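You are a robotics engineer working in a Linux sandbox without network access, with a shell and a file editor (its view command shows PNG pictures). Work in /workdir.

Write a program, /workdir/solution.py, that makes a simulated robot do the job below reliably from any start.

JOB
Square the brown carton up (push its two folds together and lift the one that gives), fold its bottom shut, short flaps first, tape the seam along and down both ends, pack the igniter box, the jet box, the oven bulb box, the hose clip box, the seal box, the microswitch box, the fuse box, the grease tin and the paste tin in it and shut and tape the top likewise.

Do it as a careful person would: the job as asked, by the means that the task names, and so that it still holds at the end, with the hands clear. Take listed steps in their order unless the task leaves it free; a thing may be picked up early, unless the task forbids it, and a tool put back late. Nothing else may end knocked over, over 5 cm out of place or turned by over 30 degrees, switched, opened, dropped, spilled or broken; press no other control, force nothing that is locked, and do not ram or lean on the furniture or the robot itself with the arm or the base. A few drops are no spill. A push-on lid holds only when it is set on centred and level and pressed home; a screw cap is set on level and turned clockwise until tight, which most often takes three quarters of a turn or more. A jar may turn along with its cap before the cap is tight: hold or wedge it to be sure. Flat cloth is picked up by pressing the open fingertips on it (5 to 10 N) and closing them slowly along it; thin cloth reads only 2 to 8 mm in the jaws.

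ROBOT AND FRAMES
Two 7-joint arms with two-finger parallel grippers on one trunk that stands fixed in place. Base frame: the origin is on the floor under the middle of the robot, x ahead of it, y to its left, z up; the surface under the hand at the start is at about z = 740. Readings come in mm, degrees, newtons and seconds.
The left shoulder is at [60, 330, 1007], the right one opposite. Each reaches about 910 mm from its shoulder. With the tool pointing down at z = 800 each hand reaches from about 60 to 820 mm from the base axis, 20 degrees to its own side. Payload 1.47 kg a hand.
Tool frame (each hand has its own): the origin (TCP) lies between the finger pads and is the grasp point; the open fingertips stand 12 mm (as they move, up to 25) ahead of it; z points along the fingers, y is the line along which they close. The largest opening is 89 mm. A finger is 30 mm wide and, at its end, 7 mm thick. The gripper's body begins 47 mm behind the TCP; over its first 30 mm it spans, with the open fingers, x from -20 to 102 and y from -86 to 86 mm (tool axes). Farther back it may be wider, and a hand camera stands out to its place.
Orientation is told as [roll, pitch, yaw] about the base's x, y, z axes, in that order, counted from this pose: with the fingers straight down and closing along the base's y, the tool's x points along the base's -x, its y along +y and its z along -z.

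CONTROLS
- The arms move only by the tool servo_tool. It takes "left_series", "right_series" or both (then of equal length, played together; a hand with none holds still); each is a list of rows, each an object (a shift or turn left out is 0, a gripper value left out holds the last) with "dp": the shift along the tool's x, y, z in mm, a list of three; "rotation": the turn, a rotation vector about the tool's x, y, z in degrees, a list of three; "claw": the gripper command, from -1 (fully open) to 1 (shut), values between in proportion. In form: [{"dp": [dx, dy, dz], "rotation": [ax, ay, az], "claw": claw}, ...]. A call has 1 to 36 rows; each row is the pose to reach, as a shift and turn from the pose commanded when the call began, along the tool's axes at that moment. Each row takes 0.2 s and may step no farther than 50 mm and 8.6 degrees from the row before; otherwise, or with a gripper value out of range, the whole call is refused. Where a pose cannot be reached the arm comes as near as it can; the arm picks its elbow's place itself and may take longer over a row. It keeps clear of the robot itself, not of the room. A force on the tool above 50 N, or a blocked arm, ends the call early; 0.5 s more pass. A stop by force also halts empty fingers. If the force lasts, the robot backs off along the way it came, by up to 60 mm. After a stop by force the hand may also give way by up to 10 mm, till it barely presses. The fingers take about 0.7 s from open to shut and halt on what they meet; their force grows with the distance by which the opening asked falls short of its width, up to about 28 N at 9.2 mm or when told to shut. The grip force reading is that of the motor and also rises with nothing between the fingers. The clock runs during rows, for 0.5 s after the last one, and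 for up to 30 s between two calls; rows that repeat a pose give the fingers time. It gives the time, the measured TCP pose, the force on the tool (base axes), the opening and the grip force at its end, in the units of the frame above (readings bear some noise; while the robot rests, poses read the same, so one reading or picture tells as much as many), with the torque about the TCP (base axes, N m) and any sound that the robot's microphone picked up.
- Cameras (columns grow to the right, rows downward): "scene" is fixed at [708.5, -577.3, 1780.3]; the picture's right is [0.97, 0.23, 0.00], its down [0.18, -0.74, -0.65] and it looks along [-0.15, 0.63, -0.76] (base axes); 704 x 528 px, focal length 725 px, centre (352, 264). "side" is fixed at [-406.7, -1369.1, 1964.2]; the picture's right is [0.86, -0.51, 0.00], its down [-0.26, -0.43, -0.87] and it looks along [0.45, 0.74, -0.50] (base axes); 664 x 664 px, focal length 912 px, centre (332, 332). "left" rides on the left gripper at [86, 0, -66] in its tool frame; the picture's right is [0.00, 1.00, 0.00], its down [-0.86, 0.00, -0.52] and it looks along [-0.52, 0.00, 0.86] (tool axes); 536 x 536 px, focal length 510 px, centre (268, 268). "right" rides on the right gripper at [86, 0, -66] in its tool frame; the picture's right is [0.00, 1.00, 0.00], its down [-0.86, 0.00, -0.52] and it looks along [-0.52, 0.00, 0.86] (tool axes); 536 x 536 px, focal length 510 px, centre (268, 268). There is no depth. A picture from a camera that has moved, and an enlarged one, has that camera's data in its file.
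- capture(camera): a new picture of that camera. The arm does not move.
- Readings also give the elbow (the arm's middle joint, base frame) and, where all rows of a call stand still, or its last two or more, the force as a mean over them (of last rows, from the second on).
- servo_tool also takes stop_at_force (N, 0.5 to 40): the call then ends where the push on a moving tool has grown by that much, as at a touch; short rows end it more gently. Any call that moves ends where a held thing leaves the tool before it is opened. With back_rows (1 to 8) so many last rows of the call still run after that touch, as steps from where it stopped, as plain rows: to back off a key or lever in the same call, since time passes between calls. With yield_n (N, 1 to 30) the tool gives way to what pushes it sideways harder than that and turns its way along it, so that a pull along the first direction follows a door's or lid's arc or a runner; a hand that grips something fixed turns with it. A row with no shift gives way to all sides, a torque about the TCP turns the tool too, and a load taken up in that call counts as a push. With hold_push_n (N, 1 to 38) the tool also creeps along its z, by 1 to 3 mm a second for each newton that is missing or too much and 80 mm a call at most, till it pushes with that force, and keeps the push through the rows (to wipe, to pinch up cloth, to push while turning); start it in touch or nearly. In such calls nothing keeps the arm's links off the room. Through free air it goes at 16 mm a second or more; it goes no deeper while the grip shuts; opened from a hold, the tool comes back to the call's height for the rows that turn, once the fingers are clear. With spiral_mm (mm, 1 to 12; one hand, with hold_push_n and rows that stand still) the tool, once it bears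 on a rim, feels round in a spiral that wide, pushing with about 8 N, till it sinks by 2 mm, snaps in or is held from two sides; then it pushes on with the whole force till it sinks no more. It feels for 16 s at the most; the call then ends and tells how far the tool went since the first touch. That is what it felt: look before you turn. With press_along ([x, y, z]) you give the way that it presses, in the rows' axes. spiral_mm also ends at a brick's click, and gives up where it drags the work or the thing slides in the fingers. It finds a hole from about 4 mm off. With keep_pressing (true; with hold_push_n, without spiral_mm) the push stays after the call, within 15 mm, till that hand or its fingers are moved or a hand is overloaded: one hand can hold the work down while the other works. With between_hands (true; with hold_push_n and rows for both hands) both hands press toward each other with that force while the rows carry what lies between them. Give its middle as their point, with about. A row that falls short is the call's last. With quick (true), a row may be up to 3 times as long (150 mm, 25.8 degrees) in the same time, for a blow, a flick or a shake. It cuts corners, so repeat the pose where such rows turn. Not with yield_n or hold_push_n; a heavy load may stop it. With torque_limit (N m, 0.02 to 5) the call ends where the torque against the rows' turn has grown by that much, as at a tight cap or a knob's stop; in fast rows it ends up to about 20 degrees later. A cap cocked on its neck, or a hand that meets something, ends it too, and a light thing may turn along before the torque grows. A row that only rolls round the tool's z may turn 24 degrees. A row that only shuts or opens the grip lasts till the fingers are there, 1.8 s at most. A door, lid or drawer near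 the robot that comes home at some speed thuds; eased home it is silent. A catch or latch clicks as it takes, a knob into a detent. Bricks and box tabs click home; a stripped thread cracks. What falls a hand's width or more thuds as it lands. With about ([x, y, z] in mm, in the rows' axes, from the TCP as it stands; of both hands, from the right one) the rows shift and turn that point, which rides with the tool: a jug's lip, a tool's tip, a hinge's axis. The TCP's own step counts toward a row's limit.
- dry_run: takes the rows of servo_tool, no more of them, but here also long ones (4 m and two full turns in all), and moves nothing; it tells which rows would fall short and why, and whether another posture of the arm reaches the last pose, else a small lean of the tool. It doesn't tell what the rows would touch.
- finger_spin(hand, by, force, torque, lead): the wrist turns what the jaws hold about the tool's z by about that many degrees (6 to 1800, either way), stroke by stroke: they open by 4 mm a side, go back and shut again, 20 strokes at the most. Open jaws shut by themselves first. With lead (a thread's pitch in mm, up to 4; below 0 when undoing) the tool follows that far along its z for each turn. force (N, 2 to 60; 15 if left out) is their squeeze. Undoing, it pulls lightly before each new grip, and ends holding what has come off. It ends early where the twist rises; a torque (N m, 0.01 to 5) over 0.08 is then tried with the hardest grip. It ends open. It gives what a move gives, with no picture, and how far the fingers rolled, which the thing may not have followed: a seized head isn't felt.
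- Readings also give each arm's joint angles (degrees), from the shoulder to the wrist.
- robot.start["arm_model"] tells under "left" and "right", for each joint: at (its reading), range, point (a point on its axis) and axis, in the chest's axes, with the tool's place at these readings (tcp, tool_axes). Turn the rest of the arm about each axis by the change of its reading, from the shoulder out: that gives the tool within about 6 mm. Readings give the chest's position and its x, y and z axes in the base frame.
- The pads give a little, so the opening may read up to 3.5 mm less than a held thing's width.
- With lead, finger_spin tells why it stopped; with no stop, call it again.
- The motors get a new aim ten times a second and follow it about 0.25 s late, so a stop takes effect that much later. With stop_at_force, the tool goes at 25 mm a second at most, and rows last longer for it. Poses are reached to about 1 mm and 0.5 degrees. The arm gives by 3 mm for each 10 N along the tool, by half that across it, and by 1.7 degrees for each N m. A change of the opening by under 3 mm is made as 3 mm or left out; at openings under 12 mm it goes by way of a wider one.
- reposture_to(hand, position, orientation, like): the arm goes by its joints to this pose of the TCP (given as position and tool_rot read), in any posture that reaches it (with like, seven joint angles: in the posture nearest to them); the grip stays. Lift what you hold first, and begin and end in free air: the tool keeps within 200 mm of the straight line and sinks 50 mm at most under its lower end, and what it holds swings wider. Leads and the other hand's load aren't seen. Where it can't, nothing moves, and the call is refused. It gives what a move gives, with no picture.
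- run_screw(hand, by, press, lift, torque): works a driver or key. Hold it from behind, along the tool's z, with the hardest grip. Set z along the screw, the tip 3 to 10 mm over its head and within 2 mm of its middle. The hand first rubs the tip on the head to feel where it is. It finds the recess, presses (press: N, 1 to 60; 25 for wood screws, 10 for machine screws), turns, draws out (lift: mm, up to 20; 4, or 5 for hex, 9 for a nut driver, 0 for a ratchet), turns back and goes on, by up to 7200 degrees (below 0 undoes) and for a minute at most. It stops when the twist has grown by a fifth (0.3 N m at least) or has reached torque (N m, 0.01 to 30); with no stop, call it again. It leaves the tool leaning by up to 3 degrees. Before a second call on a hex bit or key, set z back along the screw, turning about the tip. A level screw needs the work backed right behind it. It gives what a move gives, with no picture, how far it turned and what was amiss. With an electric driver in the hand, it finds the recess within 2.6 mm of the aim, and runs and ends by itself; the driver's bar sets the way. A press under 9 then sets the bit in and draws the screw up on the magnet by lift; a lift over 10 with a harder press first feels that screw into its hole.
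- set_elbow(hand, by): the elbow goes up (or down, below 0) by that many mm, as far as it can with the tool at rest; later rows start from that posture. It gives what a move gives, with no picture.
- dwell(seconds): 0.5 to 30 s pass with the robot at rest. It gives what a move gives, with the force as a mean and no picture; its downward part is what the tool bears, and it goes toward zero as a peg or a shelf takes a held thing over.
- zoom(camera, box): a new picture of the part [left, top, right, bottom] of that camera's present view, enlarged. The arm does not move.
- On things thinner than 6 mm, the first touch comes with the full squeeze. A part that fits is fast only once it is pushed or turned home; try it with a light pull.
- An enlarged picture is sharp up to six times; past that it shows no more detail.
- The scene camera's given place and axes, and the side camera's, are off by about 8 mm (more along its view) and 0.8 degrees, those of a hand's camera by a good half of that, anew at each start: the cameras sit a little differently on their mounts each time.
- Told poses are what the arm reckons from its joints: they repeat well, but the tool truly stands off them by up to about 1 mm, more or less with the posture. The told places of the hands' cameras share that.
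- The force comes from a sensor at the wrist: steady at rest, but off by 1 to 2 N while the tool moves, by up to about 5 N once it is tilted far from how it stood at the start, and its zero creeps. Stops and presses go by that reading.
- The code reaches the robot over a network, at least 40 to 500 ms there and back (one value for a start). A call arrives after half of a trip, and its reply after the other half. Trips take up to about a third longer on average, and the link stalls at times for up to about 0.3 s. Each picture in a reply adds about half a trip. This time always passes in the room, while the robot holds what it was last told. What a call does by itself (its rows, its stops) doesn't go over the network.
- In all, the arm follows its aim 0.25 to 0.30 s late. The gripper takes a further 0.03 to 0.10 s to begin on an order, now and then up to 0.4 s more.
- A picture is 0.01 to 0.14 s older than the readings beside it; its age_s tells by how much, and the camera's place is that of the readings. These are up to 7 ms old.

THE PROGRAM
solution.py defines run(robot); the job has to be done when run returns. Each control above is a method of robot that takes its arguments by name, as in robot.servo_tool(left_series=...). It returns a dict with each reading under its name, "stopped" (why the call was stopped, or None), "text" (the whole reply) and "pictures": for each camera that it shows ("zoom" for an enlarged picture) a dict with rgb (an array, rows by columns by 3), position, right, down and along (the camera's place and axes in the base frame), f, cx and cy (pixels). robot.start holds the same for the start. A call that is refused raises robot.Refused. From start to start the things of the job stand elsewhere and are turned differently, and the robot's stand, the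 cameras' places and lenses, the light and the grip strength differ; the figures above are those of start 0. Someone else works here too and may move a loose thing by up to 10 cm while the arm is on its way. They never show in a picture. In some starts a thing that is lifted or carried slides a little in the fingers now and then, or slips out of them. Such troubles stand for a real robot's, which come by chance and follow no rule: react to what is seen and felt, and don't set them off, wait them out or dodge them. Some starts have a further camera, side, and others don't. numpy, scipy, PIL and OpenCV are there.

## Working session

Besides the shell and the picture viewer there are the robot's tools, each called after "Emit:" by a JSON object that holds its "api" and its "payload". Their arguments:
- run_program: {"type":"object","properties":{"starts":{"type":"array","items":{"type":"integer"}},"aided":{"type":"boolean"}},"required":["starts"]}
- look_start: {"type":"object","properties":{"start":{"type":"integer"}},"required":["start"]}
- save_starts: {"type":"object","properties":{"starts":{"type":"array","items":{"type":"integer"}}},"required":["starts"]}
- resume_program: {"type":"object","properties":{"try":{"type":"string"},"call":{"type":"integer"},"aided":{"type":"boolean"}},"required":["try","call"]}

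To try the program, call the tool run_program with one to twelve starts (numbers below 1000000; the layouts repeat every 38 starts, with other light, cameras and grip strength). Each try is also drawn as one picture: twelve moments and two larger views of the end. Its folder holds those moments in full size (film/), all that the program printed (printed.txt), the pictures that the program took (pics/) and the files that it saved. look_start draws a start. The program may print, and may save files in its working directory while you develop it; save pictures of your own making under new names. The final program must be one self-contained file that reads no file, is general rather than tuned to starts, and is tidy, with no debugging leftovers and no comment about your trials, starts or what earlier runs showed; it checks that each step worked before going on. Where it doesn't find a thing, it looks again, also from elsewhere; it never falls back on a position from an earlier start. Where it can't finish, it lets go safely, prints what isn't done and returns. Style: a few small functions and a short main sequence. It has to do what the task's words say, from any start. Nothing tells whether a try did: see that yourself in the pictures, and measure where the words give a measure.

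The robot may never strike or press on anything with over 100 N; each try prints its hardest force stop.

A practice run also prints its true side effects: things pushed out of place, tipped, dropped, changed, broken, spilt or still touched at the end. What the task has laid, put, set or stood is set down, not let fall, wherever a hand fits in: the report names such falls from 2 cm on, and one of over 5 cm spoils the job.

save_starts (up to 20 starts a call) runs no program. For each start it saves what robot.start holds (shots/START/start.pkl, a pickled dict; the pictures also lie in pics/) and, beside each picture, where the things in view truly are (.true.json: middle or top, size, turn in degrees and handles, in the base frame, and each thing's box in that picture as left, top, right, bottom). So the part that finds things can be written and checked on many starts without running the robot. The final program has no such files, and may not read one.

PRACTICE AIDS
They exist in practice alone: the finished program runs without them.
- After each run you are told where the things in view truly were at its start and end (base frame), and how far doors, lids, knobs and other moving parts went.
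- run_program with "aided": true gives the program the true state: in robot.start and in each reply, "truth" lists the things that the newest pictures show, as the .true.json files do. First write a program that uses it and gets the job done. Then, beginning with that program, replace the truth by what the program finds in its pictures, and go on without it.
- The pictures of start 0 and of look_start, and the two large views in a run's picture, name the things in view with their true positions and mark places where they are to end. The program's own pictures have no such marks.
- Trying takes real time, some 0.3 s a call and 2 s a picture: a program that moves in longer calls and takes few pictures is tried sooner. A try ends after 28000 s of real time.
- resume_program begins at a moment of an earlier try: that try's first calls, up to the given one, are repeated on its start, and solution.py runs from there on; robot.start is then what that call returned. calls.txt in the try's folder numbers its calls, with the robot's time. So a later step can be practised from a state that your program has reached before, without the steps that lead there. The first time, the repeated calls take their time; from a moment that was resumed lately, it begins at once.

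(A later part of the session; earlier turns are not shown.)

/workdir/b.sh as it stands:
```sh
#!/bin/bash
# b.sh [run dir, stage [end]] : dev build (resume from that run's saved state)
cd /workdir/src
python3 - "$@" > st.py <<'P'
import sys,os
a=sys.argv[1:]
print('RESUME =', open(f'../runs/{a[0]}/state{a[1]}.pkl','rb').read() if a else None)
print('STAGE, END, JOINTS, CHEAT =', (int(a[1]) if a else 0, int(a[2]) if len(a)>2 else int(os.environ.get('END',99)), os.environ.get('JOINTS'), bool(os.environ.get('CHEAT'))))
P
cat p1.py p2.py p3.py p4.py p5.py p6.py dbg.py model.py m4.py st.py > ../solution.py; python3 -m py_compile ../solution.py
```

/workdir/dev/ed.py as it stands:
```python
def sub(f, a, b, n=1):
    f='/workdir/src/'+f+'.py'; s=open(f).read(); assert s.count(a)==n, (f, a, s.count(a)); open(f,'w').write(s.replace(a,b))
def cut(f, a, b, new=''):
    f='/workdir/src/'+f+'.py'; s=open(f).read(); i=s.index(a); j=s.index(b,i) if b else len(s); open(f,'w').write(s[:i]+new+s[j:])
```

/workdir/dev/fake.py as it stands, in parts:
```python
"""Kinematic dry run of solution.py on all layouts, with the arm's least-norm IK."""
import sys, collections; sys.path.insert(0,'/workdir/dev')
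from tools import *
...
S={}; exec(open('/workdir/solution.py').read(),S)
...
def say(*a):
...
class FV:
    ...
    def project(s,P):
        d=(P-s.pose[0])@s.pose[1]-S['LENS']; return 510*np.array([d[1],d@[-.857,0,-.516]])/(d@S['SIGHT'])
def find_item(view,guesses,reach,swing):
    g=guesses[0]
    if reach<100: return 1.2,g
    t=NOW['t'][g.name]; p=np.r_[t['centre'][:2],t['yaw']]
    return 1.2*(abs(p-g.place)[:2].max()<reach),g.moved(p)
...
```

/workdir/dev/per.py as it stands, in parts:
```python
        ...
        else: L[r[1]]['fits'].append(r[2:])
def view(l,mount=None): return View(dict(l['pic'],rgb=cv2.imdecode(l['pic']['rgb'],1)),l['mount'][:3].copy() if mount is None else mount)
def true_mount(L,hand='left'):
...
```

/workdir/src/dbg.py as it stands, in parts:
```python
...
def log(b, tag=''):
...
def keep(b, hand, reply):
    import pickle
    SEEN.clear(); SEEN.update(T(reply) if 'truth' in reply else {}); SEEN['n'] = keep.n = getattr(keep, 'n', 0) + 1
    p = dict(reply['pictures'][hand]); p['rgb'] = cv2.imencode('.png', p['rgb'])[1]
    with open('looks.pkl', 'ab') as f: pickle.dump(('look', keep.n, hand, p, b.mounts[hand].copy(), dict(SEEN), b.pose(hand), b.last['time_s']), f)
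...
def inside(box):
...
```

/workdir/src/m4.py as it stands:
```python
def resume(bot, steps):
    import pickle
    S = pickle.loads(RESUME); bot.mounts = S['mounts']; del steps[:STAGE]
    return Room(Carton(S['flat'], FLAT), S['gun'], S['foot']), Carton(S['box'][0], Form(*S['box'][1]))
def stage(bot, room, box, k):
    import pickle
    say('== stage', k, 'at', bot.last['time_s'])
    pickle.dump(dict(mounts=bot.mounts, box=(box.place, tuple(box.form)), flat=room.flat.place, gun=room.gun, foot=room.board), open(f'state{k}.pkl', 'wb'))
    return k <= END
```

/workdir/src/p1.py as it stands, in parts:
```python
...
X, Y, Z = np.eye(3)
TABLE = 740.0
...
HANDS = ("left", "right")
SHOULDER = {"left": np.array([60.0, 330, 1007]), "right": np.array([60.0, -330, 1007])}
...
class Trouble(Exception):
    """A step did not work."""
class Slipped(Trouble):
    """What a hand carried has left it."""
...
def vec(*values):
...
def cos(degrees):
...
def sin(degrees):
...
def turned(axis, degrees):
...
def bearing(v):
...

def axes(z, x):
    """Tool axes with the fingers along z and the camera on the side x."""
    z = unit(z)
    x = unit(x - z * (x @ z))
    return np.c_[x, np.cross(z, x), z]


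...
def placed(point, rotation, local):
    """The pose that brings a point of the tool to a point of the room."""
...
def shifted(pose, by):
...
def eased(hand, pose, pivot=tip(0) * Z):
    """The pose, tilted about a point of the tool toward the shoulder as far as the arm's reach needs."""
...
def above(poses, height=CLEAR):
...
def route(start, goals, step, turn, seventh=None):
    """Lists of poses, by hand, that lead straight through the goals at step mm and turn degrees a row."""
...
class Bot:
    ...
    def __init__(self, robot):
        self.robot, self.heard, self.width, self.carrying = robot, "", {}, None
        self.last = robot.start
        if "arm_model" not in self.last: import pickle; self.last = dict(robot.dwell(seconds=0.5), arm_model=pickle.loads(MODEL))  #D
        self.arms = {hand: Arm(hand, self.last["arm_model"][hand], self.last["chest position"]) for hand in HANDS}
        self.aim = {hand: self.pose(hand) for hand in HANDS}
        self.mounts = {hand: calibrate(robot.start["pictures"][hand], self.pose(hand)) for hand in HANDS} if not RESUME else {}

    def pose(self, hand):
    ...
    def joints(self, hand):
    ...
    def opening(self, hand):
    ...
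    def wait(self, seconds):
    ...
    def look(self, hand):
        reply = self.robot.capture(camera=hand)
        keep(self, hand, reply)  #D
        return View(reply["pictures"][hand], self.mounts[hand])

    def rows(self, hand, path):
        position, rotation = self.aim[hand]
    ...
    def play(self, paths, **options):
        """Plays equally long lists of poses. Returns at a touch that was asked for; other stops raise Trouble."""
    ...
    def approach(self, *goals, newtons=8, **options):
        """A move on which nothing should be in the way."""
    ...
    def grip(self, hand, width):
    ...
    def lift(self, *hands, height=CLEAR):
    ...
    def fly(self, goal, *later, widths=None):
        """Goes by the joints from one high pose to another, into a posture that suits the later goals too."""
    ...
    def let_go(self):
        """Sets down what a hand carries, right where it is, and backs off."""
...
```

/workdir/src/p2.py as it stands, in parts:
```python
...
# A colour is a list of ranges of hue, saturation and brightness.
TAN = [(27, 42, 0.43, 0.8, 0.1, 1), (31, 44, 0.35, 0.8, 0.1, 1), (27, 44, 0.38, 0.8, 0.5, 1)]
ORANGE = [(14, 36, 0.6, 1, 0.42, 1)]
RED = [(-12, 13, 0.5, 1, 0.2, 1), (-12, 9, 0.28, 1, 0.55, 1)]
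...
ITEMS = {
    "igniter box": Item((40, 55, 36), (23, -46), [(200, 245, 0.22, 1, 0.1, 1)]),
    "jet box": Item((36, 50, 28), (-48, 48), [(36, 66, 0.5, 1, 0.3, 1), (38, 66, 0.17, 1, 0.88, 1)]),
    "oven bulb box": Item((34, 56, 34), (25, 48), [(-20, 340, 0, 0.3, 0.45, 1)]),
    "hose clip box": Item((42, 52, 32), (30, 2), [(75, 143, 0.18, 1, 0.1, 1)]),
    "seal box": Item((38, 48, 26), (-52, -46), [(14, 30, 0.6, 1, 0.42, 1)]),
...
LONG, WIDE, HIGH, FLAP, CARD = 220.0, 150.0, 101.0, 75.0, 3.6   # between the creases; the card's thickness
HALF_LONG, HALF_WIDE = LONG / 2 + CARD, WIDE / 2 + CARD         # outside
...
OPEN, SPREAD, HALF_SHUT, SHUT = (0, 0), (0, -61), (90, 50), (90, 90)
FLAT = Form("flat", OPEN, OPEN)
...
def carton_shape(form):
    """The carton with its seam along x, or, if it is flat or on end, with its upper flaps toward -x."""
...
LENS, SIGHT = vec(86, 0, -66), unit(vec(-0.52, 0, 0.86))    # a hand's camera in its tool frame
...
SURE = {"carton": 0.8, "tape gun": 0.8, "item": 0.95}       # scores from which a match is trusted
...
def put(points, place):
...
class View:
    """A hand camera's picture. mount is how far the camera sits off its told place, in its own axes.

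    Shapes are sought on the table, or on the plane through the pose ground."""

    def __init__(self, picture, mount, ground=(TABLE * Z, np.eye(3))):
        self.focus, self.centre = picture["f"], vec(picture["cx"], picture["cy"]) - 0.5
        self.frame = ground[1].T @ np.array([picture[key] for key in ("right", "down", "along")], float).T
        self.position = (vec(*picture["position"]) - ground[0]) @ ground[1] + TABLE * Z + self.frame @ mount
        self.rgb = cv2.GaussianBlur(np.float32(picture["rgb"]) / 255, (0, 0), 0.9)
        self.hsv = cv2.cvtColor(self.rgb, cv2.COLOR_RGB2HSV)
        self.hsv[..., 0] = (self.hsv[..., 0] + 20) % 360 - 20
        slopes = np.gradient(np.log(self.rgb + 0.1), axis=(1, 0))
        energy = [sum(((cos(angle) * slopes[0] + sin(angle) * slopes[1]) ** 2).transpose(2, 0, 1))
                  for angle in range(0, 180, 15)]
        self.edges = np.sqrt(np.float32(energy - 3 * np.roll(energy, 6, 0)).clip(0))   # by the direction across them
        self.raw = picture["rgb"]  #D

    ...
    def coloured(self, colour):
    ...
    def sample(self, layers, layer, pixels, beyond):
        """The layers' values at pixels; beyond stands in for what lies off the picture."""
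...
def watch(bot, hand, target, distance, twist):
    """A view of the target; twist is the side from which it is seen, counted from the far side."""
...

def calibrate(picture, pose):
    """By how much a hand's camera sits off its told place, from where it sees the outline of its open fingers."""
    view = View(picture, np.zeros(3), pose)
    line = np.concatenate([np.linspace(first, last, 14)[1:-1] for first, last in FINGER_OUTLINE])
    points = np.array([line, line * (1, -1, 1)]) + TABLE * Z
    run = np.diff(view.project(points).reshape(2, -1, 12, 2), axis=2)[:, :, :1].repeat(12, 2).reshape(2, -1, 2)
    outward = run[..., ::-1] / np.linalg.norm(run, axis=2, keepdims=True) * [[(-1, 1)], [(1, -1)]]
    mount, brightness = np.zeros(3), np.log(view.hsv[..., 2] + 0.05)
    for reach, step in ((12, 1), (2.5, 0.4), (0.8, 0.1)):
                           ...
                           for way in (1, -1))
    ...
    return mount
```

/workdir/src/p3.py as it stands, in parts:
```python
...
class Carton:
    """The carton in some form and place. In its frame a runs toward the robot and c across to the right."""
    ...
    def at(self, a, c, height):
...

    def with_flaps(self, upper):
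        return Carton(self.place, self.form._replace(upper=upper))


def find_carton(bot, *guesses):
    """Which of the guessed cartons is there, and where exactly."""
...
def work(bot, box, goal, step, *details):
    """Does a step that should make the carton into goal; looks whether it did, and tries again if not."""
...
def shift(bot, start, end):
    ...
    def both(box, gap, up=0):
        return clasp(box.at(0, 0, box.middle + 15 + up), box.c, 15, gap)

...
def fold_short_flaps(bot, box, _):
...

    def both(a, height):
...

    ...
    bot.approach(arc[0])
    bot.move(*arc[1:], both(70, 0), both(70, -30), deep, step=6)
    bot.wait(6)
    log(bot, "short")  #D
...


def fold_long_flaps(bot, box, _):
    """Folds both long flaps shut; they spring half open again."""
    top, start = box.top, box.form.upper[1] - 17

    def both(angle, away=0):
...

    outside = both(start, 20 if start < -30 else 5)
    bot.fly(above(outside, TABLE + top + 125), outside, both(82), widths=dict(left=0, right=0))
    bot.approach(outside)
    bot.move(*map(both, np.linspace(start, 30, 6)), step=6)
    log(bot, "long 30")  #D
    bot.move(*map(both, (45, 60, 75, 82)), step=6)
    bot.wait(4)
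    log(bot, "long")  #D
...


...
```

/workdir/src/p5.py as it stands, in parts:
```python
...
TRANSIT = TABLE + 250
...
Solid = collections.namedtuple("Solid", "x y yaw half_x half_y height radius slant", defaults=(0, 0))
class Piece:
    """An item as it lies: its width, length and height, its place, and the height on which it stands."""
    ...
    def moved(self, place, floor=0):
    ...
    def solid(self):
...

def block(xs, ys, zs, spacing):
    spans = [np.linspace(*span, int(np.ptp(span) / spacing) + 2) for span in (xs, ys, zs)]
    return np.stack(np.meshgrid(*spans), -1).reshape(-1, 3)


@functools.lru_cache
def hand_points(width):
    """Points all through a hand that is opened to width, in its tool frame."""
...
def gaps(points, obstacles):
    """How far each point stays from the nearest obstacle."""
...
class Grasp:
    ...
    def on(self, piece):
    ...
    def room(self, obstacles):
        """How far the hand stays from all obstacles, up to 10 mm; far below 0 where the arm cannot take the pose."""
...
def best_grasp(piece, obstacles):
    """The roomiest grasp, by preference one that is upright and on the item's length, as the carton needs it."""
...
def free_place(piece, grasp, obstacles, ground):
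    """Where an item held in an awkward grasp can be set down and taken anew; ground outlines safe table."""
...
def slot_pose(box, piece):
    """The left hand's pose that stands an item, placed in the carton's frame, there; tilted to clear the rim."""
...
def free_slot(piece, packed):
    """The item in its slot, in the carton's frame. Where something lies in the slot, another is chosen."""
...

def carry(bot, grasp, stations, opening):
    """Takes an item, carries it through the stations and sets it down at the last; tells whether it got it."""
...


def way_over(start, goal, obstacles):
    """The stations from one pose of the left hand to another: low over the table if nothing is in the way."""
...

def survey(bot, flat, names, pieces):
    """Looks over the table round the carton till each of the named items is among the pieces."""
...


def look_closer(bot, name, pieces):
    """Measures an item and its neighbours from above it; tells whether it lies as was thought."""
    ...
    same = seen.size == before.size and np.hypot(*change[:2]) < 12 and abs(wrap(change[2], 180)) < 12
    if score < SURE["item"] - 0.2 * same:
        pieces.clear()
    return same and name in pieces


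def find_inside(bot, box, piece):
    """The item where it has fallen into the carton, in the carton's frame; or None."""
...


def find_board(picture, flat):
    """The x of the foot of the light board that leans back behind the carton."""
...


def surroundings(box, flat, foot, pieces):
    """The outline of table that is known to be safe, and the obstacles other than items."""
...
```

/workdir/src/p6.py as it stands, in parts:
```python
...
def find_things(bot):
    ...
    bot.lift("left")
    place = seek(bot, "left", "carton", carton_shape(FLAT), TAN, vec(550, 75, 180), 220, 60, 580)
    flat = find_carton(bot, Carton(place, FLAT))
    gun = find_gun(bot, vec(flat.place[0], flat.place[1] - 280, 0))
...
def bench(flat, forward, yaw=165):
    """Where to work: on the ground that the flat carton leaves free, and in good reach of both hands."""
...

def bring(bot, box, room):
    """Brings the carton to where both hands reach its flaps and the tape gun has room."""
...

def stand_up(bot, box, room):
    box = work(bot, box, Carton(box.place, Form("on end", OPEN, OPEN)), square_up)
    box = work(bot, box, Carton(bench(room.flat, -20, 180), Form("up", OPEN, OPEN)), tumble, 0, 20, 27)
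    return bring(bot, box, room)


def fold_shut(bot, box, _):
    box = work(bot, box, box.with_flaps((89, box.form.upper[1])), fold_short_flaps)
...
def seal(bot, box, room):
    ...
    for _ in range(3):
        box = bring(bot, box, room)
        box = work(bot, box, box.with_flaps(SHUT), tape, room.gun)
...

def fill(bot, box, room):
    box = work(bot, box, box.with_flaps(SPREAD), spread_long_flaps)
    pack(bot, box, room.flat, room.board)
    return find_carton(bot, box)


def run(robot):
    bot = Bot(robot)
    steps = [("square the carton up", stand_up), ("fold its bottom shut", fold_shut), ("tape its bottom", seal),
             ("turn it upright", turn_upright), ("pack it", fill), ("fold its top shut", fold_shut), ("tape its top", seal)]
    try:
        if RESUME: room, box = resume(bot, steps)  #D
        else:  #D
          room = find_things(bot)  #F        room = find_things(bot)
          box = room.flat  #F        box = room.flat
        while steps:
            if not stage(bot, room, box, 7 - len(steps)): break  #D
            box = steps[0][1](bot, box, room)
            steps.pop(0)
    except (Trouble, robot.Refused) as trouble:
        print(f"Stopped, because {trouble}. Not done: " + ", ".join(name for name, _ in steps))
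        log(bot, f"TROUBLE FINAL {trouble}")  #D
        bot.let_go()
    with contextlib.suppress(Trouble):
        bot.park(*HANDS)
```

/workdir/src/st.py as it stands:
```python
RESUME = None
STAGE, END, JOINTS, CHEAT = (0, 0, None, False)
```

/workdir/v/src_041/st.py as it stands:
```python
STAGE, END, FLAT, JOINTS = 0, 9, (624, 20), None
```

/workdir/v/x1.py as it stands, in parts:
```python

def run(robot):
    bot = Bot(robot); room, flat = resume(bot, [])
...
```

View /workdir/v/a.png

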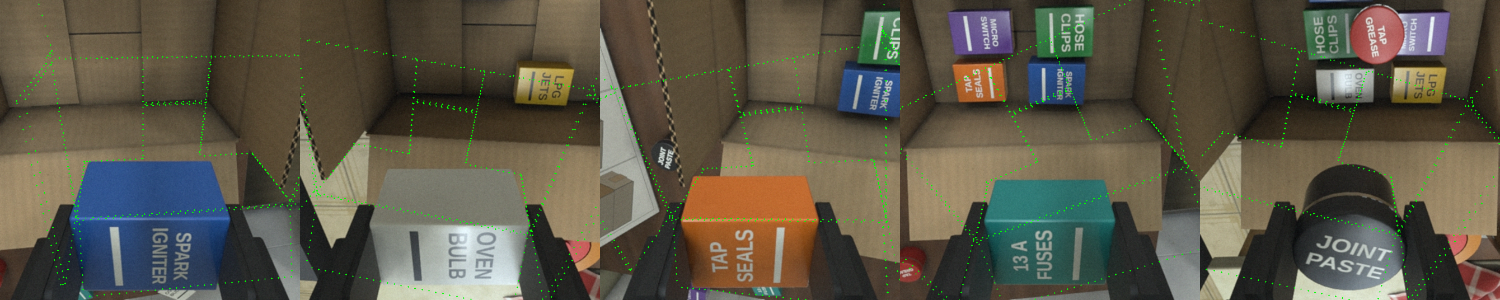

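```bash
cd /workdir && python3 - <<'E'
import sys; sys.path.insert(0,'/workdir/dev')
from ed import *
# white balance
sub('p2','''TAN = [(27, 42, 0.43, 0.8, 0.1, 1), (31, 44, 0.35, 0.8, 0.1, 1), (27, 44, 0.38, 0.8, 0.5, 1)]
ORANGE = [(14, 36, 0.6, 1, 0.42, 1)]''','''TAN, ORANGE = [(28, 40, 0.4, 0.8, 0.1, 1)], [(14, 36, 0.6, 1, 0.42, 1)]
TINTED_TAN, CARD_RGB = [(22, 46, 0.27, 0.62, 0.35, 1)], vec(1.27, 1, 0.695)    # before and after the white balance''')
sub('p2','''    Shapes are sought on the table, or on the plane through the pose ground."""

    def __init__(self, picture, mount, ground=(TABLE * Z, np.eye(3))):''','''    gains balance its colours. Shapes are sought on the table, or on the plane through the pose ground."""

    def __init__(self, picture, mount, gains=1, ground=(TABLE * Z, np.eye(3))):''')
sub('p2','np.float32(picture["rgb"]) / 255,','np.float32(picture["rgb"] / 255 * gains).clip(0, 1),')
sub('p2','View(picture, np.zeros(3), pose)','View(picture, np.zeros(3), ground=pose)')
sub('p2','''def calibrate(picture, pose):''','''def balance(view, place):
    """The gains that give the flat carton at this place its known colour."""
    column, row = view.project(put(block((-40, 40), (-120, 120), (7, 7), 10), place)).astype(int).clip(0, len(view.rgb) - 1).T
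    gains = CARD_RGB / np.median(view.rgb[row, column], 0)
    return gains / gains.mean()


def calibrate(picture, pose):''')
cut('p5','def block(','@functools.lru_cache')
sub('p1','''def axes(z, x):''','''def block(xs, ys, zs, spacing):
    spans = [np.linspace(*span, int(np.ptp(span) / spacing) + 2) for span in (xs, ys, zs)]
    return np.stack(np.meshgrid(*spans), -1).reshape(-1, 3)


def axes(z, x):''')
sub('p1','''self.mounts[hand])

    def rows''','''self.mounts[hand], self.gains[hand])

    def rows''')
sub('p1','''        self.aim = {hand: self.pose(hand) for hand in HANDS}
        self.mounts''','''        self.aim, self.gains = {hand: self.pose(hand) for hand in HANDS}, dict.fromkeys(HANDS, 1)
        self.mounts''')
sub('p6','''carton_shape(FLAT), TAN, vec(550, 75, 180), 220, 60, 580)
''','''carton_shape(FLAT), TINTED_TAN, vec(550, 75, 180), 220, 60, 580)
    bot.gains["left"] = balance(bot.look("left"), place)
''')
sub('m4',"bot.mounts = S['mounts'];","bot.mounts = S['mounts']; bot.gains = S.get('gains', bot.gains);")
sub('m4',"dict(mounts=bot.mounts,","dict(mounts=bot.mounts, gains=bot.gains,")
sub('dbg',"p = dict(reply['pictures'][hand]);","p = dict(reply['pictures'][hand], gains=b.gains[hand]);")
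# carton steps
sub('p3','box.middle + 15 + up','box.middle + 25 + up')
sub('p3','''both(70, 0), both(70, -30), deep, step=6)
''','''both(70, 0), both(70, -30), step=6)
    bot.move(deep, step=5, stop_at_force=8)
''')
sub('p3','''def fold_long_flaps(bot, box, _):
    """Folds both long flaps shut; they spring half open again."""
    top, start = box.top, box.form.upper[1] - 17
''','''def fold_long_flaps(bot, box, goal):
    """Folds both long flaps inward, so far that they spring back to the goal's angle."""
    top, start, end = box.top, box.form.upper[1] - 17, 20 + 1.24 * goal.form.upper[1]
''')
sub('p3','outside, both(82), widths','outside, both(end), widths')
cut('p3','''    bot.move(*map(both, np.linspace(start, 30, 6)), step=6)''','''    bot.wait(4)''','''    bot.move(*map(both, np.linspace(start, end, 10)), step=6)
''')
# packing
cut('p5','def carry(','def find_item(','''def way_over(start, goal, box, obstacles):
    """The stations from one pose of the left hand to another. The way is low, and enters the carton from its left."""
    def over(point, rotation, height):
        return above(dict(left=(point * (1, 1, 0), rotation)), start[0][2] + height)

    loaded = np.r_[hand_points(44), block((-35, 35), (-35, 35), (0, start[0][2] - TABLE), 70)]
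    gate, rest = over(*goal, 70), [dict(left=goal)]
    if box.covers(goal[0]):
        a = (goal[0] - box.at(0, 0, 0)) @ box.a
        gate, rest[:0] = over(box.at(a, -250, 0), goal[1], 70), [over(box.at(a, -190, 0), goal[1], 168), over(*goal, 168)]
    for detour in ([], *([over(box.at(a, -250, 0), start[1], 70)] for a in (-100, -230))):
        way = [over(*start, 70), *detour, gate]
        if all(gaps(p + loaded @ r.T, obstacles).min() > 0 for p, r in route(way[0], way[1:], 30, 10)["left"]):
            return way + rest
    say("  high way")  #D
    return [over(*start, 215), over(*goal, 215), dict(left=goal)]


def pick_up(bot, grasp):
    bot.move(dict(left=shifted(grasp.pose, 32 * Z)), step=20, widths=dict(left=grasp.size + grasp.play))
    bot.approach(dict(left=grasp.pose), newtons=6)
    bot.grip("left", grasp.size - 5)
    log(bot, f"picked {bot.opening('left')} {bot.last['left_grasp_force']}")  #D
    if abs(bot.opening("left") - grasp.size) > 2.5:
        bot.grip("left", grasp.size + grasp.play)
        raise Trouble("the fingers did not close on the item")
    bot.carrying = "left"
    bot.move(dict(left=shifted(grasp.pose, 40 * Z)), step=12)


def lower(bot, stations):
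    """Carries an item through the stations and down till it stands; tells how far above the last one that is."""
    goal = stations[-1]["left"]
    drop(bot, stations)  #D
    bot.move(*stations[:-1], dict(left=shifted(goal, 60 * Z)), step=22)
    bot.move(dict(left=shifted(goal, -4 * Z)), step=5, stop_at_force=3)
    log(bot, f"  down {bot.pose('left')[0][2] - goal[0][2]:.0f} {bot.opening('left')}")  #D
    return bot.pose("left")[0][2] - goal[0][2]


def release(bot, opening):
    bot.carrying = None
    bot.grip("left", opening)
    bot.move(dict(left=shifted(bot.aim["left"], 45 * Z)), step=20)


''')
cut('p5','def survey(','def look_closer(','''def survey(bot, flat, box, names, pieces):
    """Looks over the table round the carton till each of the named items is among the pieces."""
    for distance, twist, lies, doubt in ((430, -70, 1, 0), (400, -120, 3, 0), (480, -25, 3, 0.07)):
        for forward, leftward in ((-60, 300), (200, 300), (200, 90), (-130, 120), (320, 280), (20, 140)):
            if all(name in pieces for name in names):
                return
            guess = vec(np.clip(flat.place[0] + forward, 430, 800), min(400, flat.place[1] + leftward), 0)
            view = watch(bot, "left", put(15 * Z, guess), distance, twist)
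            found = [find_item(view, Piece(name, ITEMS[name].size, guess).lies()[:lies], 170, 90)
                     for name in names if name not in pieces]
            for score, piece in sorted(found, key=lambda pair: -pair[0]):
                in_view = np.linalg.norm(view.project(put(15 * Z, piece.place)) - view.centre) < 225
                alone = all(np.hypot(*(piece.place - other.place)[:2]) > 25 for other in pieces.values())
                if score > SURE["item"] - doubt and in_view and alone and not box.covers(piece.place):
                    pieces[piece.name] = piece


''')
sub('p5','''    if score < SURE["item"] - 0.2 * same:
        pieces.clear()
    return same and name in pieces''','''    if score < SURE["item"] - 0.2 * same:
        raise Trouble(f"the {name} is no longer where it was")
    return same''')
cut('p5','def find_inside(','def find_board(','''def find_inside(bot, box, name, packed):
    """The item where it has fallen into the carton, in the carton's frame; or None."""
    spots, focus = block((-95, 95), (-60, 60), (40, 40), 4), LENS + 360 * SIGHT
    for twist in (-60, 110):
        rotation = turned(Z, bearing(box.at(0, 0, 0) - SHOULDER["left"]) + twist) @ axes(X * sin(20) - Z * cos(20), X)
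        bot.fly(dict(left=eased("left", placed(box.at(0, 0, 30), rotation, focus), focus)), widths=dict(left=89))
        view = bot.look("left")
        patches = cv2.GaussianBlur(view.coloured(ITEMS[name].colour), (0, 0), 12)
        shares = view.sample(patches[None], 0, view.project(put(spots, box.place)), 0)
        say("  inside", name, shares.max().round(2), spots[shares.argmax()].round())  #D
        if shares.max() > 0.6:
            spot = spots[shares.argmax()] * (1, 1, 0)
            floor = max([2 * CARD] + [other.solid().height for other in packed if gaps(spot + TABLE * Z[None], [other.solid()]) < 0])
            score, seen = find_item(view, Piece(name, ITEMS[name].size, (*put(spot, box.place)[:2], 0), floor).lies(), 30, 90)
            if score < SURE["item"]:    # it leans on something
                return Piece(name, (50, 50, 48), spot, floor)
            return seen.moved((seen.place - box.place) @ turned(Z, box.place[2]), floor)


''')
cut('p5','def surroundings(','','''def carton_solids(box):
    body, flaps = Solid(*box.place, HALF_LONG + 5, HALF_WIDE + 5, 182), Solid(*box.place, HALF_LONG + 5, 150, 150)
    return [body, flaps] if box.form.upper == SPREAD else [body]


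class Packer:
    """Knows where each item is: among the pieces on the table, or among those packed, in the carton's frame."""

    def __init__(self, bot, box, flat, foot):
        self.bot, self.flat, self.pieces, self.packed = bot, flat, {}, []
        self.spread = carton_solids(box.with_flaps(SPREAD))
        survey(bot, flat, box, ITEMS, self.pieces)
        corners = [flat.at(a, c, 0)[:2] for a in (-126, 126) for c in (-185, 0)]
        self.ground = cv2.convexHull(np.float32(corners + [piece.place[:2] for piece in self.pieces.values()]))
        foot = max(foot, *(x + 25 for x, y in self.ground[:, 0] if y < flat.place[1] + 160))
        self.walls = [Solid(500, max(465, self.ground[..., 1].max() + 72) + 500, 0, 900, 500, 900),
                      Solid(foot + 290, flat.place[1] - 200, 0, 300, 405, 280, slant=0.55)]

    def waiting(self):
        return [name for name in ITEMS if all(piece.name != name for piece in self.packed)]

    def stuck(self, box):
        """Looks for the items whose place is not known; returns those that spread flaps hide or keep the hand from."""
        survey(self.bot, self.flat, box, self.waiting(), self.pieces)
        for name in self.waiting():
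            self.packed += filter(None, [name not in self.pieces and find_inside(self.bot, box, name, self.packed)])
        near = [piece for piece in self.pieces.values() if gaps(put(0 * Z, piece.place)[None], self.spread) < 100]
        return [name for name in self.waiting() if name not in self.pieces] + [
            piece.name for piece in near if best_grasp(piece, self.spread).room(self.spread) < 0]

    def move(self, box, name):
        """Takes an item to its slot, or to a free place if it cannot go straight in."""
        bot, piece = self.bot, self.pieces[name]
        obstacles = carton_solids(box) + self.walls + [other.solid() for other in self.pieces.values() if other is not piece]
        grasp = best_grasp(piece, obstacles)
        say(name, "side", grasp.side, "lean", grasp.lean, "play", grasp.play, "room %.0f" % grasp.room(obstacles))  #D
        inward = grasp.direct and box.form.upper == SPREAD
        there = free_slot(piece, self.packed) if inward else free_place(piece, grasp, obstacles + self.spread, self.ground)
        goal = slot_pose(box, there) if inward else grasp.on(there).pose
        bot.fly(above(dict(left=grasp.pose), TRANSIT), dict(left=grasp.pose), *way_over(grasp.pose, goal, box, obstacles),
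                widths=dict(left=grasp.size + grasp.play))
        bot.move(above(dict(left=grasp.pose), TABLE + 150))
        if look_closer(bot, name, self.pieces):
            grasp = grasp.on(self.pieces.pop(name))
            stations = way_over(grasp.pose, goal, box, obstacles)
            pick_up(bot, grasp)
            short = lower(bot, stations)
            if inward and short > 12:   # something lies in the slot: the item goes back
                self.packed.append(Piece("", (*piece.size[:2], there.floor + short), there.place))
                lower(bot, [*stations[-2::-1], dict(left=grasp.pose)])
                release(bot, grasp.size + grasp.play)
                raise Trouble(f"the {name} did not go into its slot")
            release(bot, grasp.size + (5 if inward else grasp.play))
            if inward:
                self.packed.append(there)
            else:
                self.pieces[name] = there
        bot.lift("left", height=TRANSIT)
''')
sub('p3','''    def with_flaps(''','''    def covers(self, point):
        offset = vec(*(point - self.place)[:2], 0)
        return abs(offset @ self.a) < HALF_LONG and abs(offset @ self.c) < HALF_WIDE

    def with_flaps(''')
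cut('p6','def bring(','def stand_up(','''def bring(bot, box, place):
    if np.hypot(*(box.place - place)[:2]) < 20 and abs(box.place[2] - place[2]) < 6:
        return box
    return work(bot, box, Carton(place, box.form), shift)


''')
sub('p6','''    return bring(bot, box, room)


def fold_shut''','''    return bring(bot, box, bench(room.flat, 70))


def fold_shut''')
sub('p6','box = bring(bot, box, room)','box = bring(bot, box, bench(room.flat, 70 if box.form.lower == OPEN else 90))')
cut('p6','def fill(','def run(','''def fill(bot, box, room):
    """Packs the items. To get at one that lies on or under a flap, it raises the flaps and moves the carton aside."""
    packer, site, aside = Packer(bot, box, room.flat, room.board), box.place, box.place + 50 * box.c
    for _ in range(5 * len(ITEMS)):
        stuck = packer.stuck(box)
        if stuck: say("STUCK", stuck)  #D
        if stuck and box.form.upper == SPREAD:
            box = bring(bot, work(bot, box, box.with_flaps(OPEN), fold_long_flaps), aside)
        elif stuck and stuck[0] not in packer.pieces:
            raise Trouble(f"the {stuck[0]} was not found")
        elif not stuck and box.form.upper == OPEN:
            box = bring(bot, box, site)
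            box = work(bot, box, box.with_flaps(SPREAD), spread_long_flaps)
        elif not packer.waiting():
            watch(bot, "left", box.at(0, 0, 40), 330, -60); inside(box)  #D
            return find_carton(bot, box)
        else:
            try:
                packer.move(box, (stuck or packer.waiting())[0])
            except Trouble as trouble:
                print(f"packing: {trouble}")
                log(bot, f"TROUBLE {trouble} {bot.pose('left')[0].round()}")  #D
                bot.let_go()
                packer.pieces.clear()
                box = find_carton(bot, box)
    raise Trouble("not packed: " + ", ".join(packer.waiting()))


''')
open('src/dbg.py','a').write('''
def drop(bot, stations):
    """dev: opens the fingers on the way, where the hand first comes within DROPS[0] of the goal"""
    drop.n = getattr(drop, 'n', 0) + 1
    if drop.n not in DROPS: return
    path = route(bot.aim, stations[:-1], 22, 7, {h: bot.joints(h)[6] for h in HANDS})['left']; box = drop.box
    k = next((i for i, (p, r) in enumerate(path) if (p - box.at(0, 0, 0)) @ box.c > DROPS[drop.n]), len(path) - 1)
    bot.play(dict(left=path[:k + 1])); bot.carrying = None; bot.grip('left', 89)
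    raise Slipped('dropped at %s' % ((path[k][0] - box.at(0, 0, 0)) @ turned(Z, box.place[2])).round())
''')
sub('p6','''        stuck = packer.stuck(box)
''','''        stuck = packer.stuck(box)
        drop.box = box  #D
''')
s=open('b.sh').read()
s=s.replace("P\ncat","print('DROPS =', os.environ.get('DROPS','{}'))\nP\ncat"); open('b.sh','w').write(s)
s=open('dev/per.py').read().replace("if mount is None else mount)","if mount is None else mount,l['pic'].get('gains',1))"); open('dev/per.py','w').write(s)
E
./b.sh && cat dev/fake.py
```

```text
"""Kinematic dry run of solution.py on all layouts, with the arm's least-norm IK."""
import sys, collections; sys.path.insert(0,'/workdir/dev')
from tools import *
from base import Arm
S={}; exec(open('/workdir/solution.py').read(),S)
SKIP=('play','move','grip','lift','press','<module>','unwind','park','servo_tool','track','reposture_to','fly','reposture','<listcomp>','watch','approach','<lambda>','seek')
def step(a,q,p,R):
    for it in range(12):
        pp,RR,pts,axs=a.fk(q); e=np.r_[(p-pp)/300,Rot.from_matrix(R@RR.T).as_rotvec()]
        if np.linalg.norm(e)<2e-3: break
        J=np.vstack([np.cross(axs,pp-pts).T/300,axs.T]); w=np.ones(7)
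        for _ in range(3):
            Jw=J*w; dq=np.degrees(w*(Jw.T@np.linalg.solve(Jw@Jw.T+3e-4*np.eye(6),e)))
            stuck=((q+dq<a.lim[:,0])|(q+dq>a.lim[:,1]))&(w==1)
            if not stuck.any(): break
            w[stuck]=0
        q=np.clip(q+dq*min(1,15/max(1e-9,np.abs(dq).max())),a.lim[:,0],a.lim[:,1])
    return q,pts,np.linalg.norm(e)*300
class Fake:
    class Refused(Exception): pass
    def __init__(s,i,t):
        s.i=i; s.t=t; s.start=dict(start(i)); s.state=dict(s.start); s.state.pop('pictures'); s.state.update(truth=[],stopped=None,text='heard: snap rip'); s.worst={}
        s.model={h:S['Arm'](h,s.start['arm_model'][h],s.start['chest position']) for h in ('left','right')}
        s.arm={h:Arm(s.start,h) for h in ('left','right')}; s.q={h:np.array(s.start[h+'_joint angles'],float) for h in s.arm}; s.w={h:89 for h in s.arm}
        s.pose={h:(np.array(s.state[h+'_position']),Rot.from_euler('xyz',s.state[h+'_tool_rot'],degrees=True).as_matrix()@S['DOWN']) for h in s.arm}
        s.items=[S['Piece'](n,S['ITEMS'][n].size,(*t[n]['centre'][:2],t[n]['yaw'])).solid() for n in S['ITEMS']]
        g=t['red tape gun']; G=S['turned']([0,0,1],g['yaw']); P=lambda x,y:(np.array(g['centre'])+G@[x,y,0])[:2]
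        s.gun=[(*P(34.5,9.5),0,0,0,56,54.5,0),(*P(-94,-18.5),g['yaw'],60,11,45,0,0),(*P(115,-35),g['yaw'],40,28,58,0,0)]
        s.wall=max(465,max(x[1] for x in s.items)+72); s.count=collections.Counter(); s.prev=None
    def dwell(s,**k): return dict(s.state)
    def set_elbow(s,hand,by):
        a=s.arm[hand]; q=s.q[hand]
        for _ in range(60):
            pp,RR,pts,axs=a.fk(q); n=np.linalg.svd(np.vstack([np.cross(axs,pp-pts).T/300,axs.T]))[2][-1]
            z=[a.fk(q+k*3*n)[2][3][2] for k in (-1,1)]; q2=q+3*n*(1 if z[1]>z[0] else -1)
            if max(z)<pts[3][2]+0.15 or (q2<a.lim[:,0]).any() or (q2>a.lim[:,1]).any(): break
            q=step(a,q2,*s.pose[hand])[0]
        s.q[hand]=q; s.report(hand); return dict(s.state)
    def reposture_to(s,hand,position,orientation,like):
        p,R=np.array(position),Rot.from_euler('xyz',orientation,degrees=True).as_matrix()@S['DOWN']
        x=s.worst.setdefault((s.who()[0]+'/fly',hand),collections.defaultdict(lambda:-1e9))
        for q in np.linspace(s.q[hand],like,6):
            pp,RR,pts,_=s.arm[hand].fk(q)
            m=dict(wall=max(pts[3][1]+110,pp[1]+60)-s.wall if hand=='left' else -540-min(pts[3][1],pp[1]),low=1060-pp[2]-15)
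            if hand=='right' and s.who()[0][:7] in('tape_se','lay_gun'): m['inv']=-100*(RR@S['GUN_GRIP'].T)[2,2]
            for a,v in m.items(): x[a]=max(x[a],v)
        s.q[hand]=np.array(like); s.pose[hand]=p,R; s.report(hand)
        if hand[0] in TRACE: SAID.append(f'J FLY {hand[0]} {np.round(like).astype(int).tolist()} e{np.round(pts[3]).astype(int).tolist()} p{np.round(p).astype(int).tolist()}')
        return dict(s.state)
    def who(s):
        f=sys._getframe(1); fr=[]
        while f: fr.append((f.f_code.co_name,f.f_lineno)); f=f.f_back
        names=[n for n,l in fr]; w=[n for n in names if n not in SKIP][0]
        return w+(str(STAGE[0]) if w in ('tumble','find_carton','work','shift','tape_seam') else ''),names
    def report(s,h):
        p,R=s.pose[h]; s.state[h+'_position']=p; s.state[h+'_tool_rot']=Rot.from_matrix(R@S['DOWN']).as_euler('xyz',degrees=True)
        s.state[h+'_joint angles']=list(s.q[h]); s.state[h+'_elbow']=list(s.arm[h].fk(s.q[h])[2][3]); s.state[h+'_grip_width']=s.w[h]+4 if h=='left' else 22
    def servo_tool(s,**k):
        who,names=s.who()
        busy=any(n in names for n in ('pack','take_gun','lay_gun','tape_seam','square_up'))
        for h in ('left','right'):
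            rows=k.get(h+'_series')
            if not rows: continue
            p0,R0=pp,pR=s.pose[h]; x=s.worst.setdefault((who,h),collections.defaultdict(lambda:-1e9))
            for r in rows:
                p,R=p0+R0@r['dp'],R0@Rot.from_rotvec(r['rotation'],degrees=True).as_matrix()
                assert np.linalg.norm(p-pp)<=50 and np.degrees(Rot.from_matrix(R@pR.T).magnitude())<=8.6,(who,s.i)
                if 'claw' in r: s.w[h]=round((1-r['claw'])*44.5)
                pp,pR=p,R; q0=s.q[h]; q,pts,err=step(s.arm[h],q0,p,R); s.q[h]=q
                m=dict(q4=q[3],err=err,jump=np.abs(q-q0).max(),lim=-np.minimum(q-s.arm[h].lim[:,0],s.arm[h].lim[:,1]-q).min(),
                       wall=max(pts[3][1]+110,pts[5][1]+70,pts[6][1]+60)-s.wall if h=='left' else -540-pts[3:,1].min(),low=1100-pts[3][2])
                if not busy and p[2]<900: m['hit']=-S['gaps'](p+S['hand_points'](s.w[h])@R.T,s.items*(STAGE[0]<5 and 'fill' not in names or 'spread_long_flaps' in names)+s.gun).min()
                if TRACE and m.get('hit',-9)>0: H=S['hand_points'](s.w[h]); k=S['gaps'](p+H@R.T,s.items+s.gun).argmin(); SAID.append(f'HIT {who} {m["hit"]:.0f} {H[k].round()} {(p+R@H[k]).round()} {p.round()} {R[:,2].round(2)} gun {np.round(s.gun[0][:2])}')
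                for a,v in m.items(): x[a]=max(x[a],v)
            s.pose[h]=p,R; s.report(h)
            if TRACE and (who,h)!=s.prev and h[0] in TRACE: SAID.append(f'J {who} {h[0]} {np.round(q).astype(int).tolist()} e{np.round(pts[3]).astype(int).tolist()} p{np.round(p).astype(int).tolist()} err {x["err"]:.0f}')
        return dict(s.state)
    def capture(s,**k): return dict(pictures=s.start['pictures'],truth=[dict(v,name=n) for n,v in s.t.items() if n in S['ITEMS'] or 'gun' in n])
TRACE=''.join(a for a in sys.argv[1:] if a in ('l','r'))
for a in sys.argv[1:]:
    if '=' in a: exec(a,S)
SAID=[]
STAGE=[0]; NOW={}
def say(*a):
    if a[0]=='== stage': STAGE[0]=a[1]
    elif a[0]!='mount': SAID.append(f'{STAGE[0]} '+' '.join(map(str,a)))
S['log']=S['record']=S['snap']=S['judge']=S['inside']=lambda *a:None; S['say']=say; S['Bot'].press=lambda *a:0.0; S['CHEAT']=False
S['open']=lambda *a:open('/dev/null','wb'); S['print']=say
class FV:
    def __init__(s,bot,hand): s.pose=bot.pose(hand)
    def find(s,shape,colour,guess,reach,swing): return S['Match'](1.2,NOW['gun'] if len(shape)==4 else NOW['flat'] if STAGE[0]<0 else guess)
    centre=0
    def project(s,P):
        d=(P-s.pose[0])@s.pose[1]-S['LENS']; return 510*np.array([d[1],d@[-.857,0,-.516]])/(d@S['SIGHT'])
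def find_item(view,guesses,reach,swing):
    g=guesses[0]
    if reach<100: return 1.2,g
    t=NOW['t'][g.name]; p=np.r_[t['centre'][:2],t['yaw']]
    return 1.2*(abs(p-g.place)[:2].max()<reach),g.moved(p)
_fb=S['find_board']
def fb(*a): x=_fb(*a); SAID.append(f'board {x:.0f}'); return x
S['find_board']=fb
def tl(bot,box,end,_t=S['tape_length']):
    try: _t(bot,box,end)
    except AttributeError: pass
    return 50
S['tape_length']=tl
_w=S['work']
def wk(bot,box,goal,step,*d):
    if goal.form.stand!='flat' and step.__name__ in ('tumble','shift'):
        P=np.concatenate([S['put'](S['block']((0,1),(0,1),(0,0),.1)@np.array([p[0,1]-p[0,0],p[0,3]-p[0,0],p[1,0]-p[0,0]])+p[0,0],goal.place) for p in S['carton_shape'](goal.form)])
        g=S['gaps'](P,bot.robot.items*(STAGE[0]<5)+bot.robot.gun).min()
        if g<10: SAID.append(f'{STAGE[0]} CARTON gap {g:.0f}')
    return _w(bot,box,goal,step,*d)
S['work']=wk
S['calibrate']=lambda *a:np.zeros(3)
S['Bot'].look=lambda bot,hand:FV(bot,hand); S['find_item']=find_item
def layout(i):
    t={}
    for j in (i,i+38,i+76): t={**truth(j),**t}
    return t
def one(i):
    t=layout(i); c=t.get('brown carton'); SAID.clear(); STAGE[0]=-1
    if not c or any(n not in t for n in S['ITEMS']): return i,None,[]
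    e=S['heading'](c['yaw']); m=np.array(c['centre'])+75*e
    g=t.setdefault('red tape gun',dict(centre=m+[10,-270,0],yaw=5))
    NOW.update(flat=np.r_[m[:2],c['yaw']+270],gun=np.r_[g['centre'][:2],g['yaw']],t=t)
    f=Fake(i,t)
    try: S['run'](f)
    except S['Trouble'] as e: SAID.append('TROUBLE '+str(e))
    return i,{k:dict(v) for k,v in f.worst.items()},list(SAID)
if __name__=='__main__':
    W=collections.defaultdict(list); out=open('/workdir/v/fake.txt','w')
    for i,w,said in multiprocessing.Pool(2).imap(one,[int(a) for a in sys.argv[1:] if a.isdigit()] or range(38)):
        if w is None: print('skip',i,end=' '); continue
        for l in said: print(i,l,file=out)
        for k,x in w.items(): W[k].append((i,x))
    print(); LIM=dict(inv=30,q4=166,err=3,jump=40,lim=-4,wall=0,hit=-8,low=90)
    for k,l in W.items():
        s=''
        for a,lim in LIM.items():
            bad=sorted([(x[a],i) for i,x in l if x.get(a,-1e9)>lim],reverse=True)
            if bad: s+=f' {a}[{len(bad)}] '+','.join(f'{v:.0f}@{i}' for v,i in bad[:3])
        if s: print(k[0],k[1][0],s)
```

```bash
cd /workdir && python3 - <<'E'
s=open('dev/fake.py').read()
s=s.replace("busy=any(n in names for n in ('pack','take_gun','lay_gun','tape_seam','square_up'))","busy=any(n in names for n in ('take_gun','lay_gun','tape_seam','square_up')) or 'fill' in names and 'work' not in names")
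s=s.replace("S['calibrate']=lambda *a:np.zeros(3)","""S['calibrate']=lambda *a:np.zeros(3); S['balance']=lambda *a:1
def stuck(p,box,_s=S['Packer'].stuck):
    r=_s(p,box); p.n=getattr(p,'n',0)+1
    if p.n==2: S['find_inside'](p.bot,box,'jet box',[]) if 0 else None
    return ['igniter box'] if p.n==2 and S.get('STUCK') else r
S['Packer'].stuck=stuck""")
open('dev/fake.py','w').write(s)
E
time OMP_NUM_THREADS=1 python3 dev/fake.py STUCK=1; grep -E "high way|STUCK|TROUBLE|poor|room -|Stopped|CARTON|packing" v/fake.txt | grep -v "STUCK \['igniter box'\]" | tr '\n' ';' | cut -c1-2500
```

```text
skip 2 skip 4 skip 28 skip 34 
find_things l  wall[5] 27@8,9@16,5@31
find_things/fly l  wall[5] 27@8,9@16,5@31
tumble0 l  q4[1] 166@10
take_gun r  q4[4] 168@13,167@11,167@17
tape_seam2/fly r  inv[1] 52@10
lay_gun/fly r  wall[4] 25@19,17@33,12@13
lay_gun r  q4[7] 169@24,169@1,169@18 err[1] 12@20
return_gun r  q4[5] 168@13,167@17,167@24 jump[2] 43@33,42@31
tumble3 r  q4[2] 166@33,166@19 hit[1] -6@21
fill/fly l  wall[1] 3@6
fill l  wall[3] 6@31,5@6,1@8
pick_up l  wall[2] 8@6,3@8
lower l  wall[3] 8@31,6@6,2@8
release l  wall[1] 8@31
tape_seam6/fly r  inv[3] 31@27,30@14,30@10
tape_seam6 r  lim[4] -0@7,-0@16,-1@10 wall[4] 20@19,17@33,12@13
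6 4 oven bulb box side 270 lean 32 play 13 room -26;6 4   high way;6 4   high way;12 4 poor free place -10.572985194538177;12 4   high way;12 4   high way;13 4 hose clip box side 270 lean 44 play 8 room -0;30 4   high way;30 4   high way;
real	1m50.471s
user	3m34.057s
sys	0m2.684s
```

```bash
cd /workdir && grep -n "53[0-9]\.[0-9]" runs/046_start10/calls.txt | cut -c1-90; DROPS='{1:-175,3:-128,5:-60,7:-160,9:-10,11:-145}' END=5 ./b.sh 046_start10 4 5
```

```text
238:238 530.5 s reposture_to
239:239 531.6 s servo_tool
240:240 533.3 s reposture_to
241:241 534.6 s servo_tool
242:242 534.9 s capture
243:243 538.2 s reposture_to
```

Emit:
{"api": "resume_program", "payload": {"try": "046_start10", "call": 242, "aided": true}}

```text
start 10: the program ran to its end; ended at 4360 s after 2330 calls; force stops 0; side effects: spare igniter was dropped, not set down; spare bulb was dropped, not set down; igniter box was let fall 16 cm into its place; oven bulb box was let fall 16 cm into its place; picture: runs/053_start10/film.png
truly, at the start (base frame, mm): brown carton middle [475.0, 241.0, 742.0], turned -56.0 degrees; igniter box middle [373.0, 541.0, 758.0], turned 139.0 degrees; brown carton inside top [438.0, 216.0, 818.0], turned -56.0 degrees; jet box middle [661.0, 504.0, 754.0], turned 71.0 degrees; oven bulb box middle [477.0, 520.0, 757.0], turned -101.0 degrees; hose clip box middle [437.0, 449.0, 756.0], turned 121.0 degrees; seal box middle [740.0, 272.0, 753.0], turned -63.0 degrees; microswitch box middle [643.0, 428.0, 755.0], turned 9.0 degrees; fuse box middle [555.0, 469.0, 752.0], turned 72.0 degrees; grease tin middle [657.0, 334.0, 756.0], turned 117.0 degrees; paste tin middle [782.0, 442.0, 756.0], turned -151.0 degrees; brown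 carton back bottom flap middle [484.0, 67.0, 751.0], turned to 0.0 degrees (shut 90.0, open 0.0); brown carton left top flap middle [526.0, 317.0, 748.0], turned to 0.0 degrees (shut 90.0, open 0.0); brown carton left wall middle [456.0, 270.0, 748.0], turned to 2.0 degrees (shut 90.0, open 0.0); brown carton front bottom flap middle [401.0, 191.0, 742.0], turned to 0.0 degrees (shut 90.0, open 0.0); brown carton back wall middle [558.0, 116.0, 751.0], turned to 178.0 degrees (shut 90.0, open 0.0)
truly, at the end (base frame, mm): brown carton middle [499.0, 203.0, 792.0], turned -6.0 degrees; igniter box middle [499.0, 110.0, 764.0], turned -96.0 degrees; brown carton inside top [491.0, 127.0, 748.0], turned -6.0 degrees; jet box middle [572.0, 171.0, 761.0], turned 84.0 degrees; oven bulb box middle [502.0, 177.0, 761.0], turned -107.0 degrees; hose clip box middle [437.0, 449.0, 756.0], turned 121.0 degrees; seal box middle [740.0, 272.0, 753.0], turned -63.0 degrees; microswitch box middle [643.0, 428.0, 755.0], turned 9.0 degrees; fuse box middle [555.0, 469.0, 752.0], turned 72.0 degrees; grease tin middle [657.0, 334.0, 756.0], turned 117.0 degrees; paste tin middle [782.0, 442.0, 756.0], turned -151.0 degrees; brown carton front top flap middle [503.0, 236.0, 862.0], turned to -60.8 degrees (shut 90.0, open 0.0); brown carton left top flap middle [383.0, 138.0, 877.0], turned to 0.3 degrees (shut 90.0, open 0.0); brown carton right top flap middle [590.0, 116.0, 874.0], turned to 23.3 degrees (shut 90.0, open 0.0); brown carton left wall middle [383.0, 138.0, 792.0], turned to 87.7 degrees (shut 90.0, open 0.0); brown carton back top flap middle [486.0, 17.0, 862.0], turned to -60.4 degrees (shut 90.0, open 0.0)
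truly, parts that move: brown carton back bottom flap turns from 90 (shut) to 0 (open) degrees: 0 at the start, 0 to 90.3 on the way, 90.1 at the end; brown carton left top flap turns from 90 (shut) to 0 (open) degrees: 0 at the start, 0 to 0.4 on the way, 0.3 at the end; brown carton left wall turns from 90 (shut) to 0 (open) degrees: 2 at the start, 2 to 133.7 on the way, 87.7 at the end; brown carton front bottom flap turns from 90 (shut) to 0 (open) degrees: 0 at the start, 0 to 90.3 on the way, 90.1 at the end; brown carton back wall turns from 90 (shut) to 0 (open) degrees: 178 at the start, 46.3 to 178 on the way, 92.3 at the end; brown carton front top flap turns from 90 (shut) to 0 (open) degrees: 0 at the start, -104.9 to 19.3 on the way, -60.8 at the end; brown carton left bottom flap turns from 90 (shut) to 0 (open) degrees: 0 at the start, 0 to 148.9 on the way, 89.8 at the end; brown carton back top flap turns from 90 (shut) to 0 (open) degrees: 0 at the start, -104.4 to 17.9 on the way, -60.4 at the end
packing: dropped at [  18. -169.  211.]
packing: dropped at [  18. -108.  211.]
packing: dropped at [ 14. -47. 209.]
packing: the oven bulb box is no longer where it was
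packing: the oven bulb box is no longer where it was
packing: the oven bulb box is no longer where it was
packing: the oven bulb box is no longer where it was
packing: the oven bulb box is no longer where it was
packing: the oven bulb box is no longer where it was
packing: the oven bulb box is no longer where it was
packing: the oven bulb box is no longer where it was
packing: the oven bulb box is no longer where it was
packing: the oven bulb box is no longer where it was
packing: the oven bulb box is no longer where it was
packing: the oven bulb box is no longer where it was
packing: the oven bulb box is no longer where it was
packing: the oven bulb box is no longer where it was
packing: the oven bulb box is no longer where it was
packing: the oven bulb box is no longer where it was
packing: stopped in row 7 (left hand): the arm was blocked (hand on something outside); the commanded pose is now the measured one
packing: the oven bulb box is no longer where it was
packing: the oven bulb box is no longer where it was
packing: something was in the hand's way
packing: something was in the hand's way
packing: the oven bulb box is no longer where it was
packing: the oven bulb box is no longer where it was
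packing: the oven bulb box is no longer where it was
packing: the oven bulb box is no longer where it was
packing: the fingers did not close on the item
packing: the oven bulb box is no longer where it was
packing: something was in the hand's way
packing: the oven bulb box is no longer where it was
packing: the oven bulb box is no longer where it was
packing: the oven bulb box is no longer where it was
packing: the oven bulb box is no longer where it was
packing: the oven bulb box is no longer where it was
Stopped, because not packed: oven bulb box, hose clip box, seal box, microswitch box, fuse box, grease tin, paste tin. Not done: pack it, fold its top shut, tape its top
```

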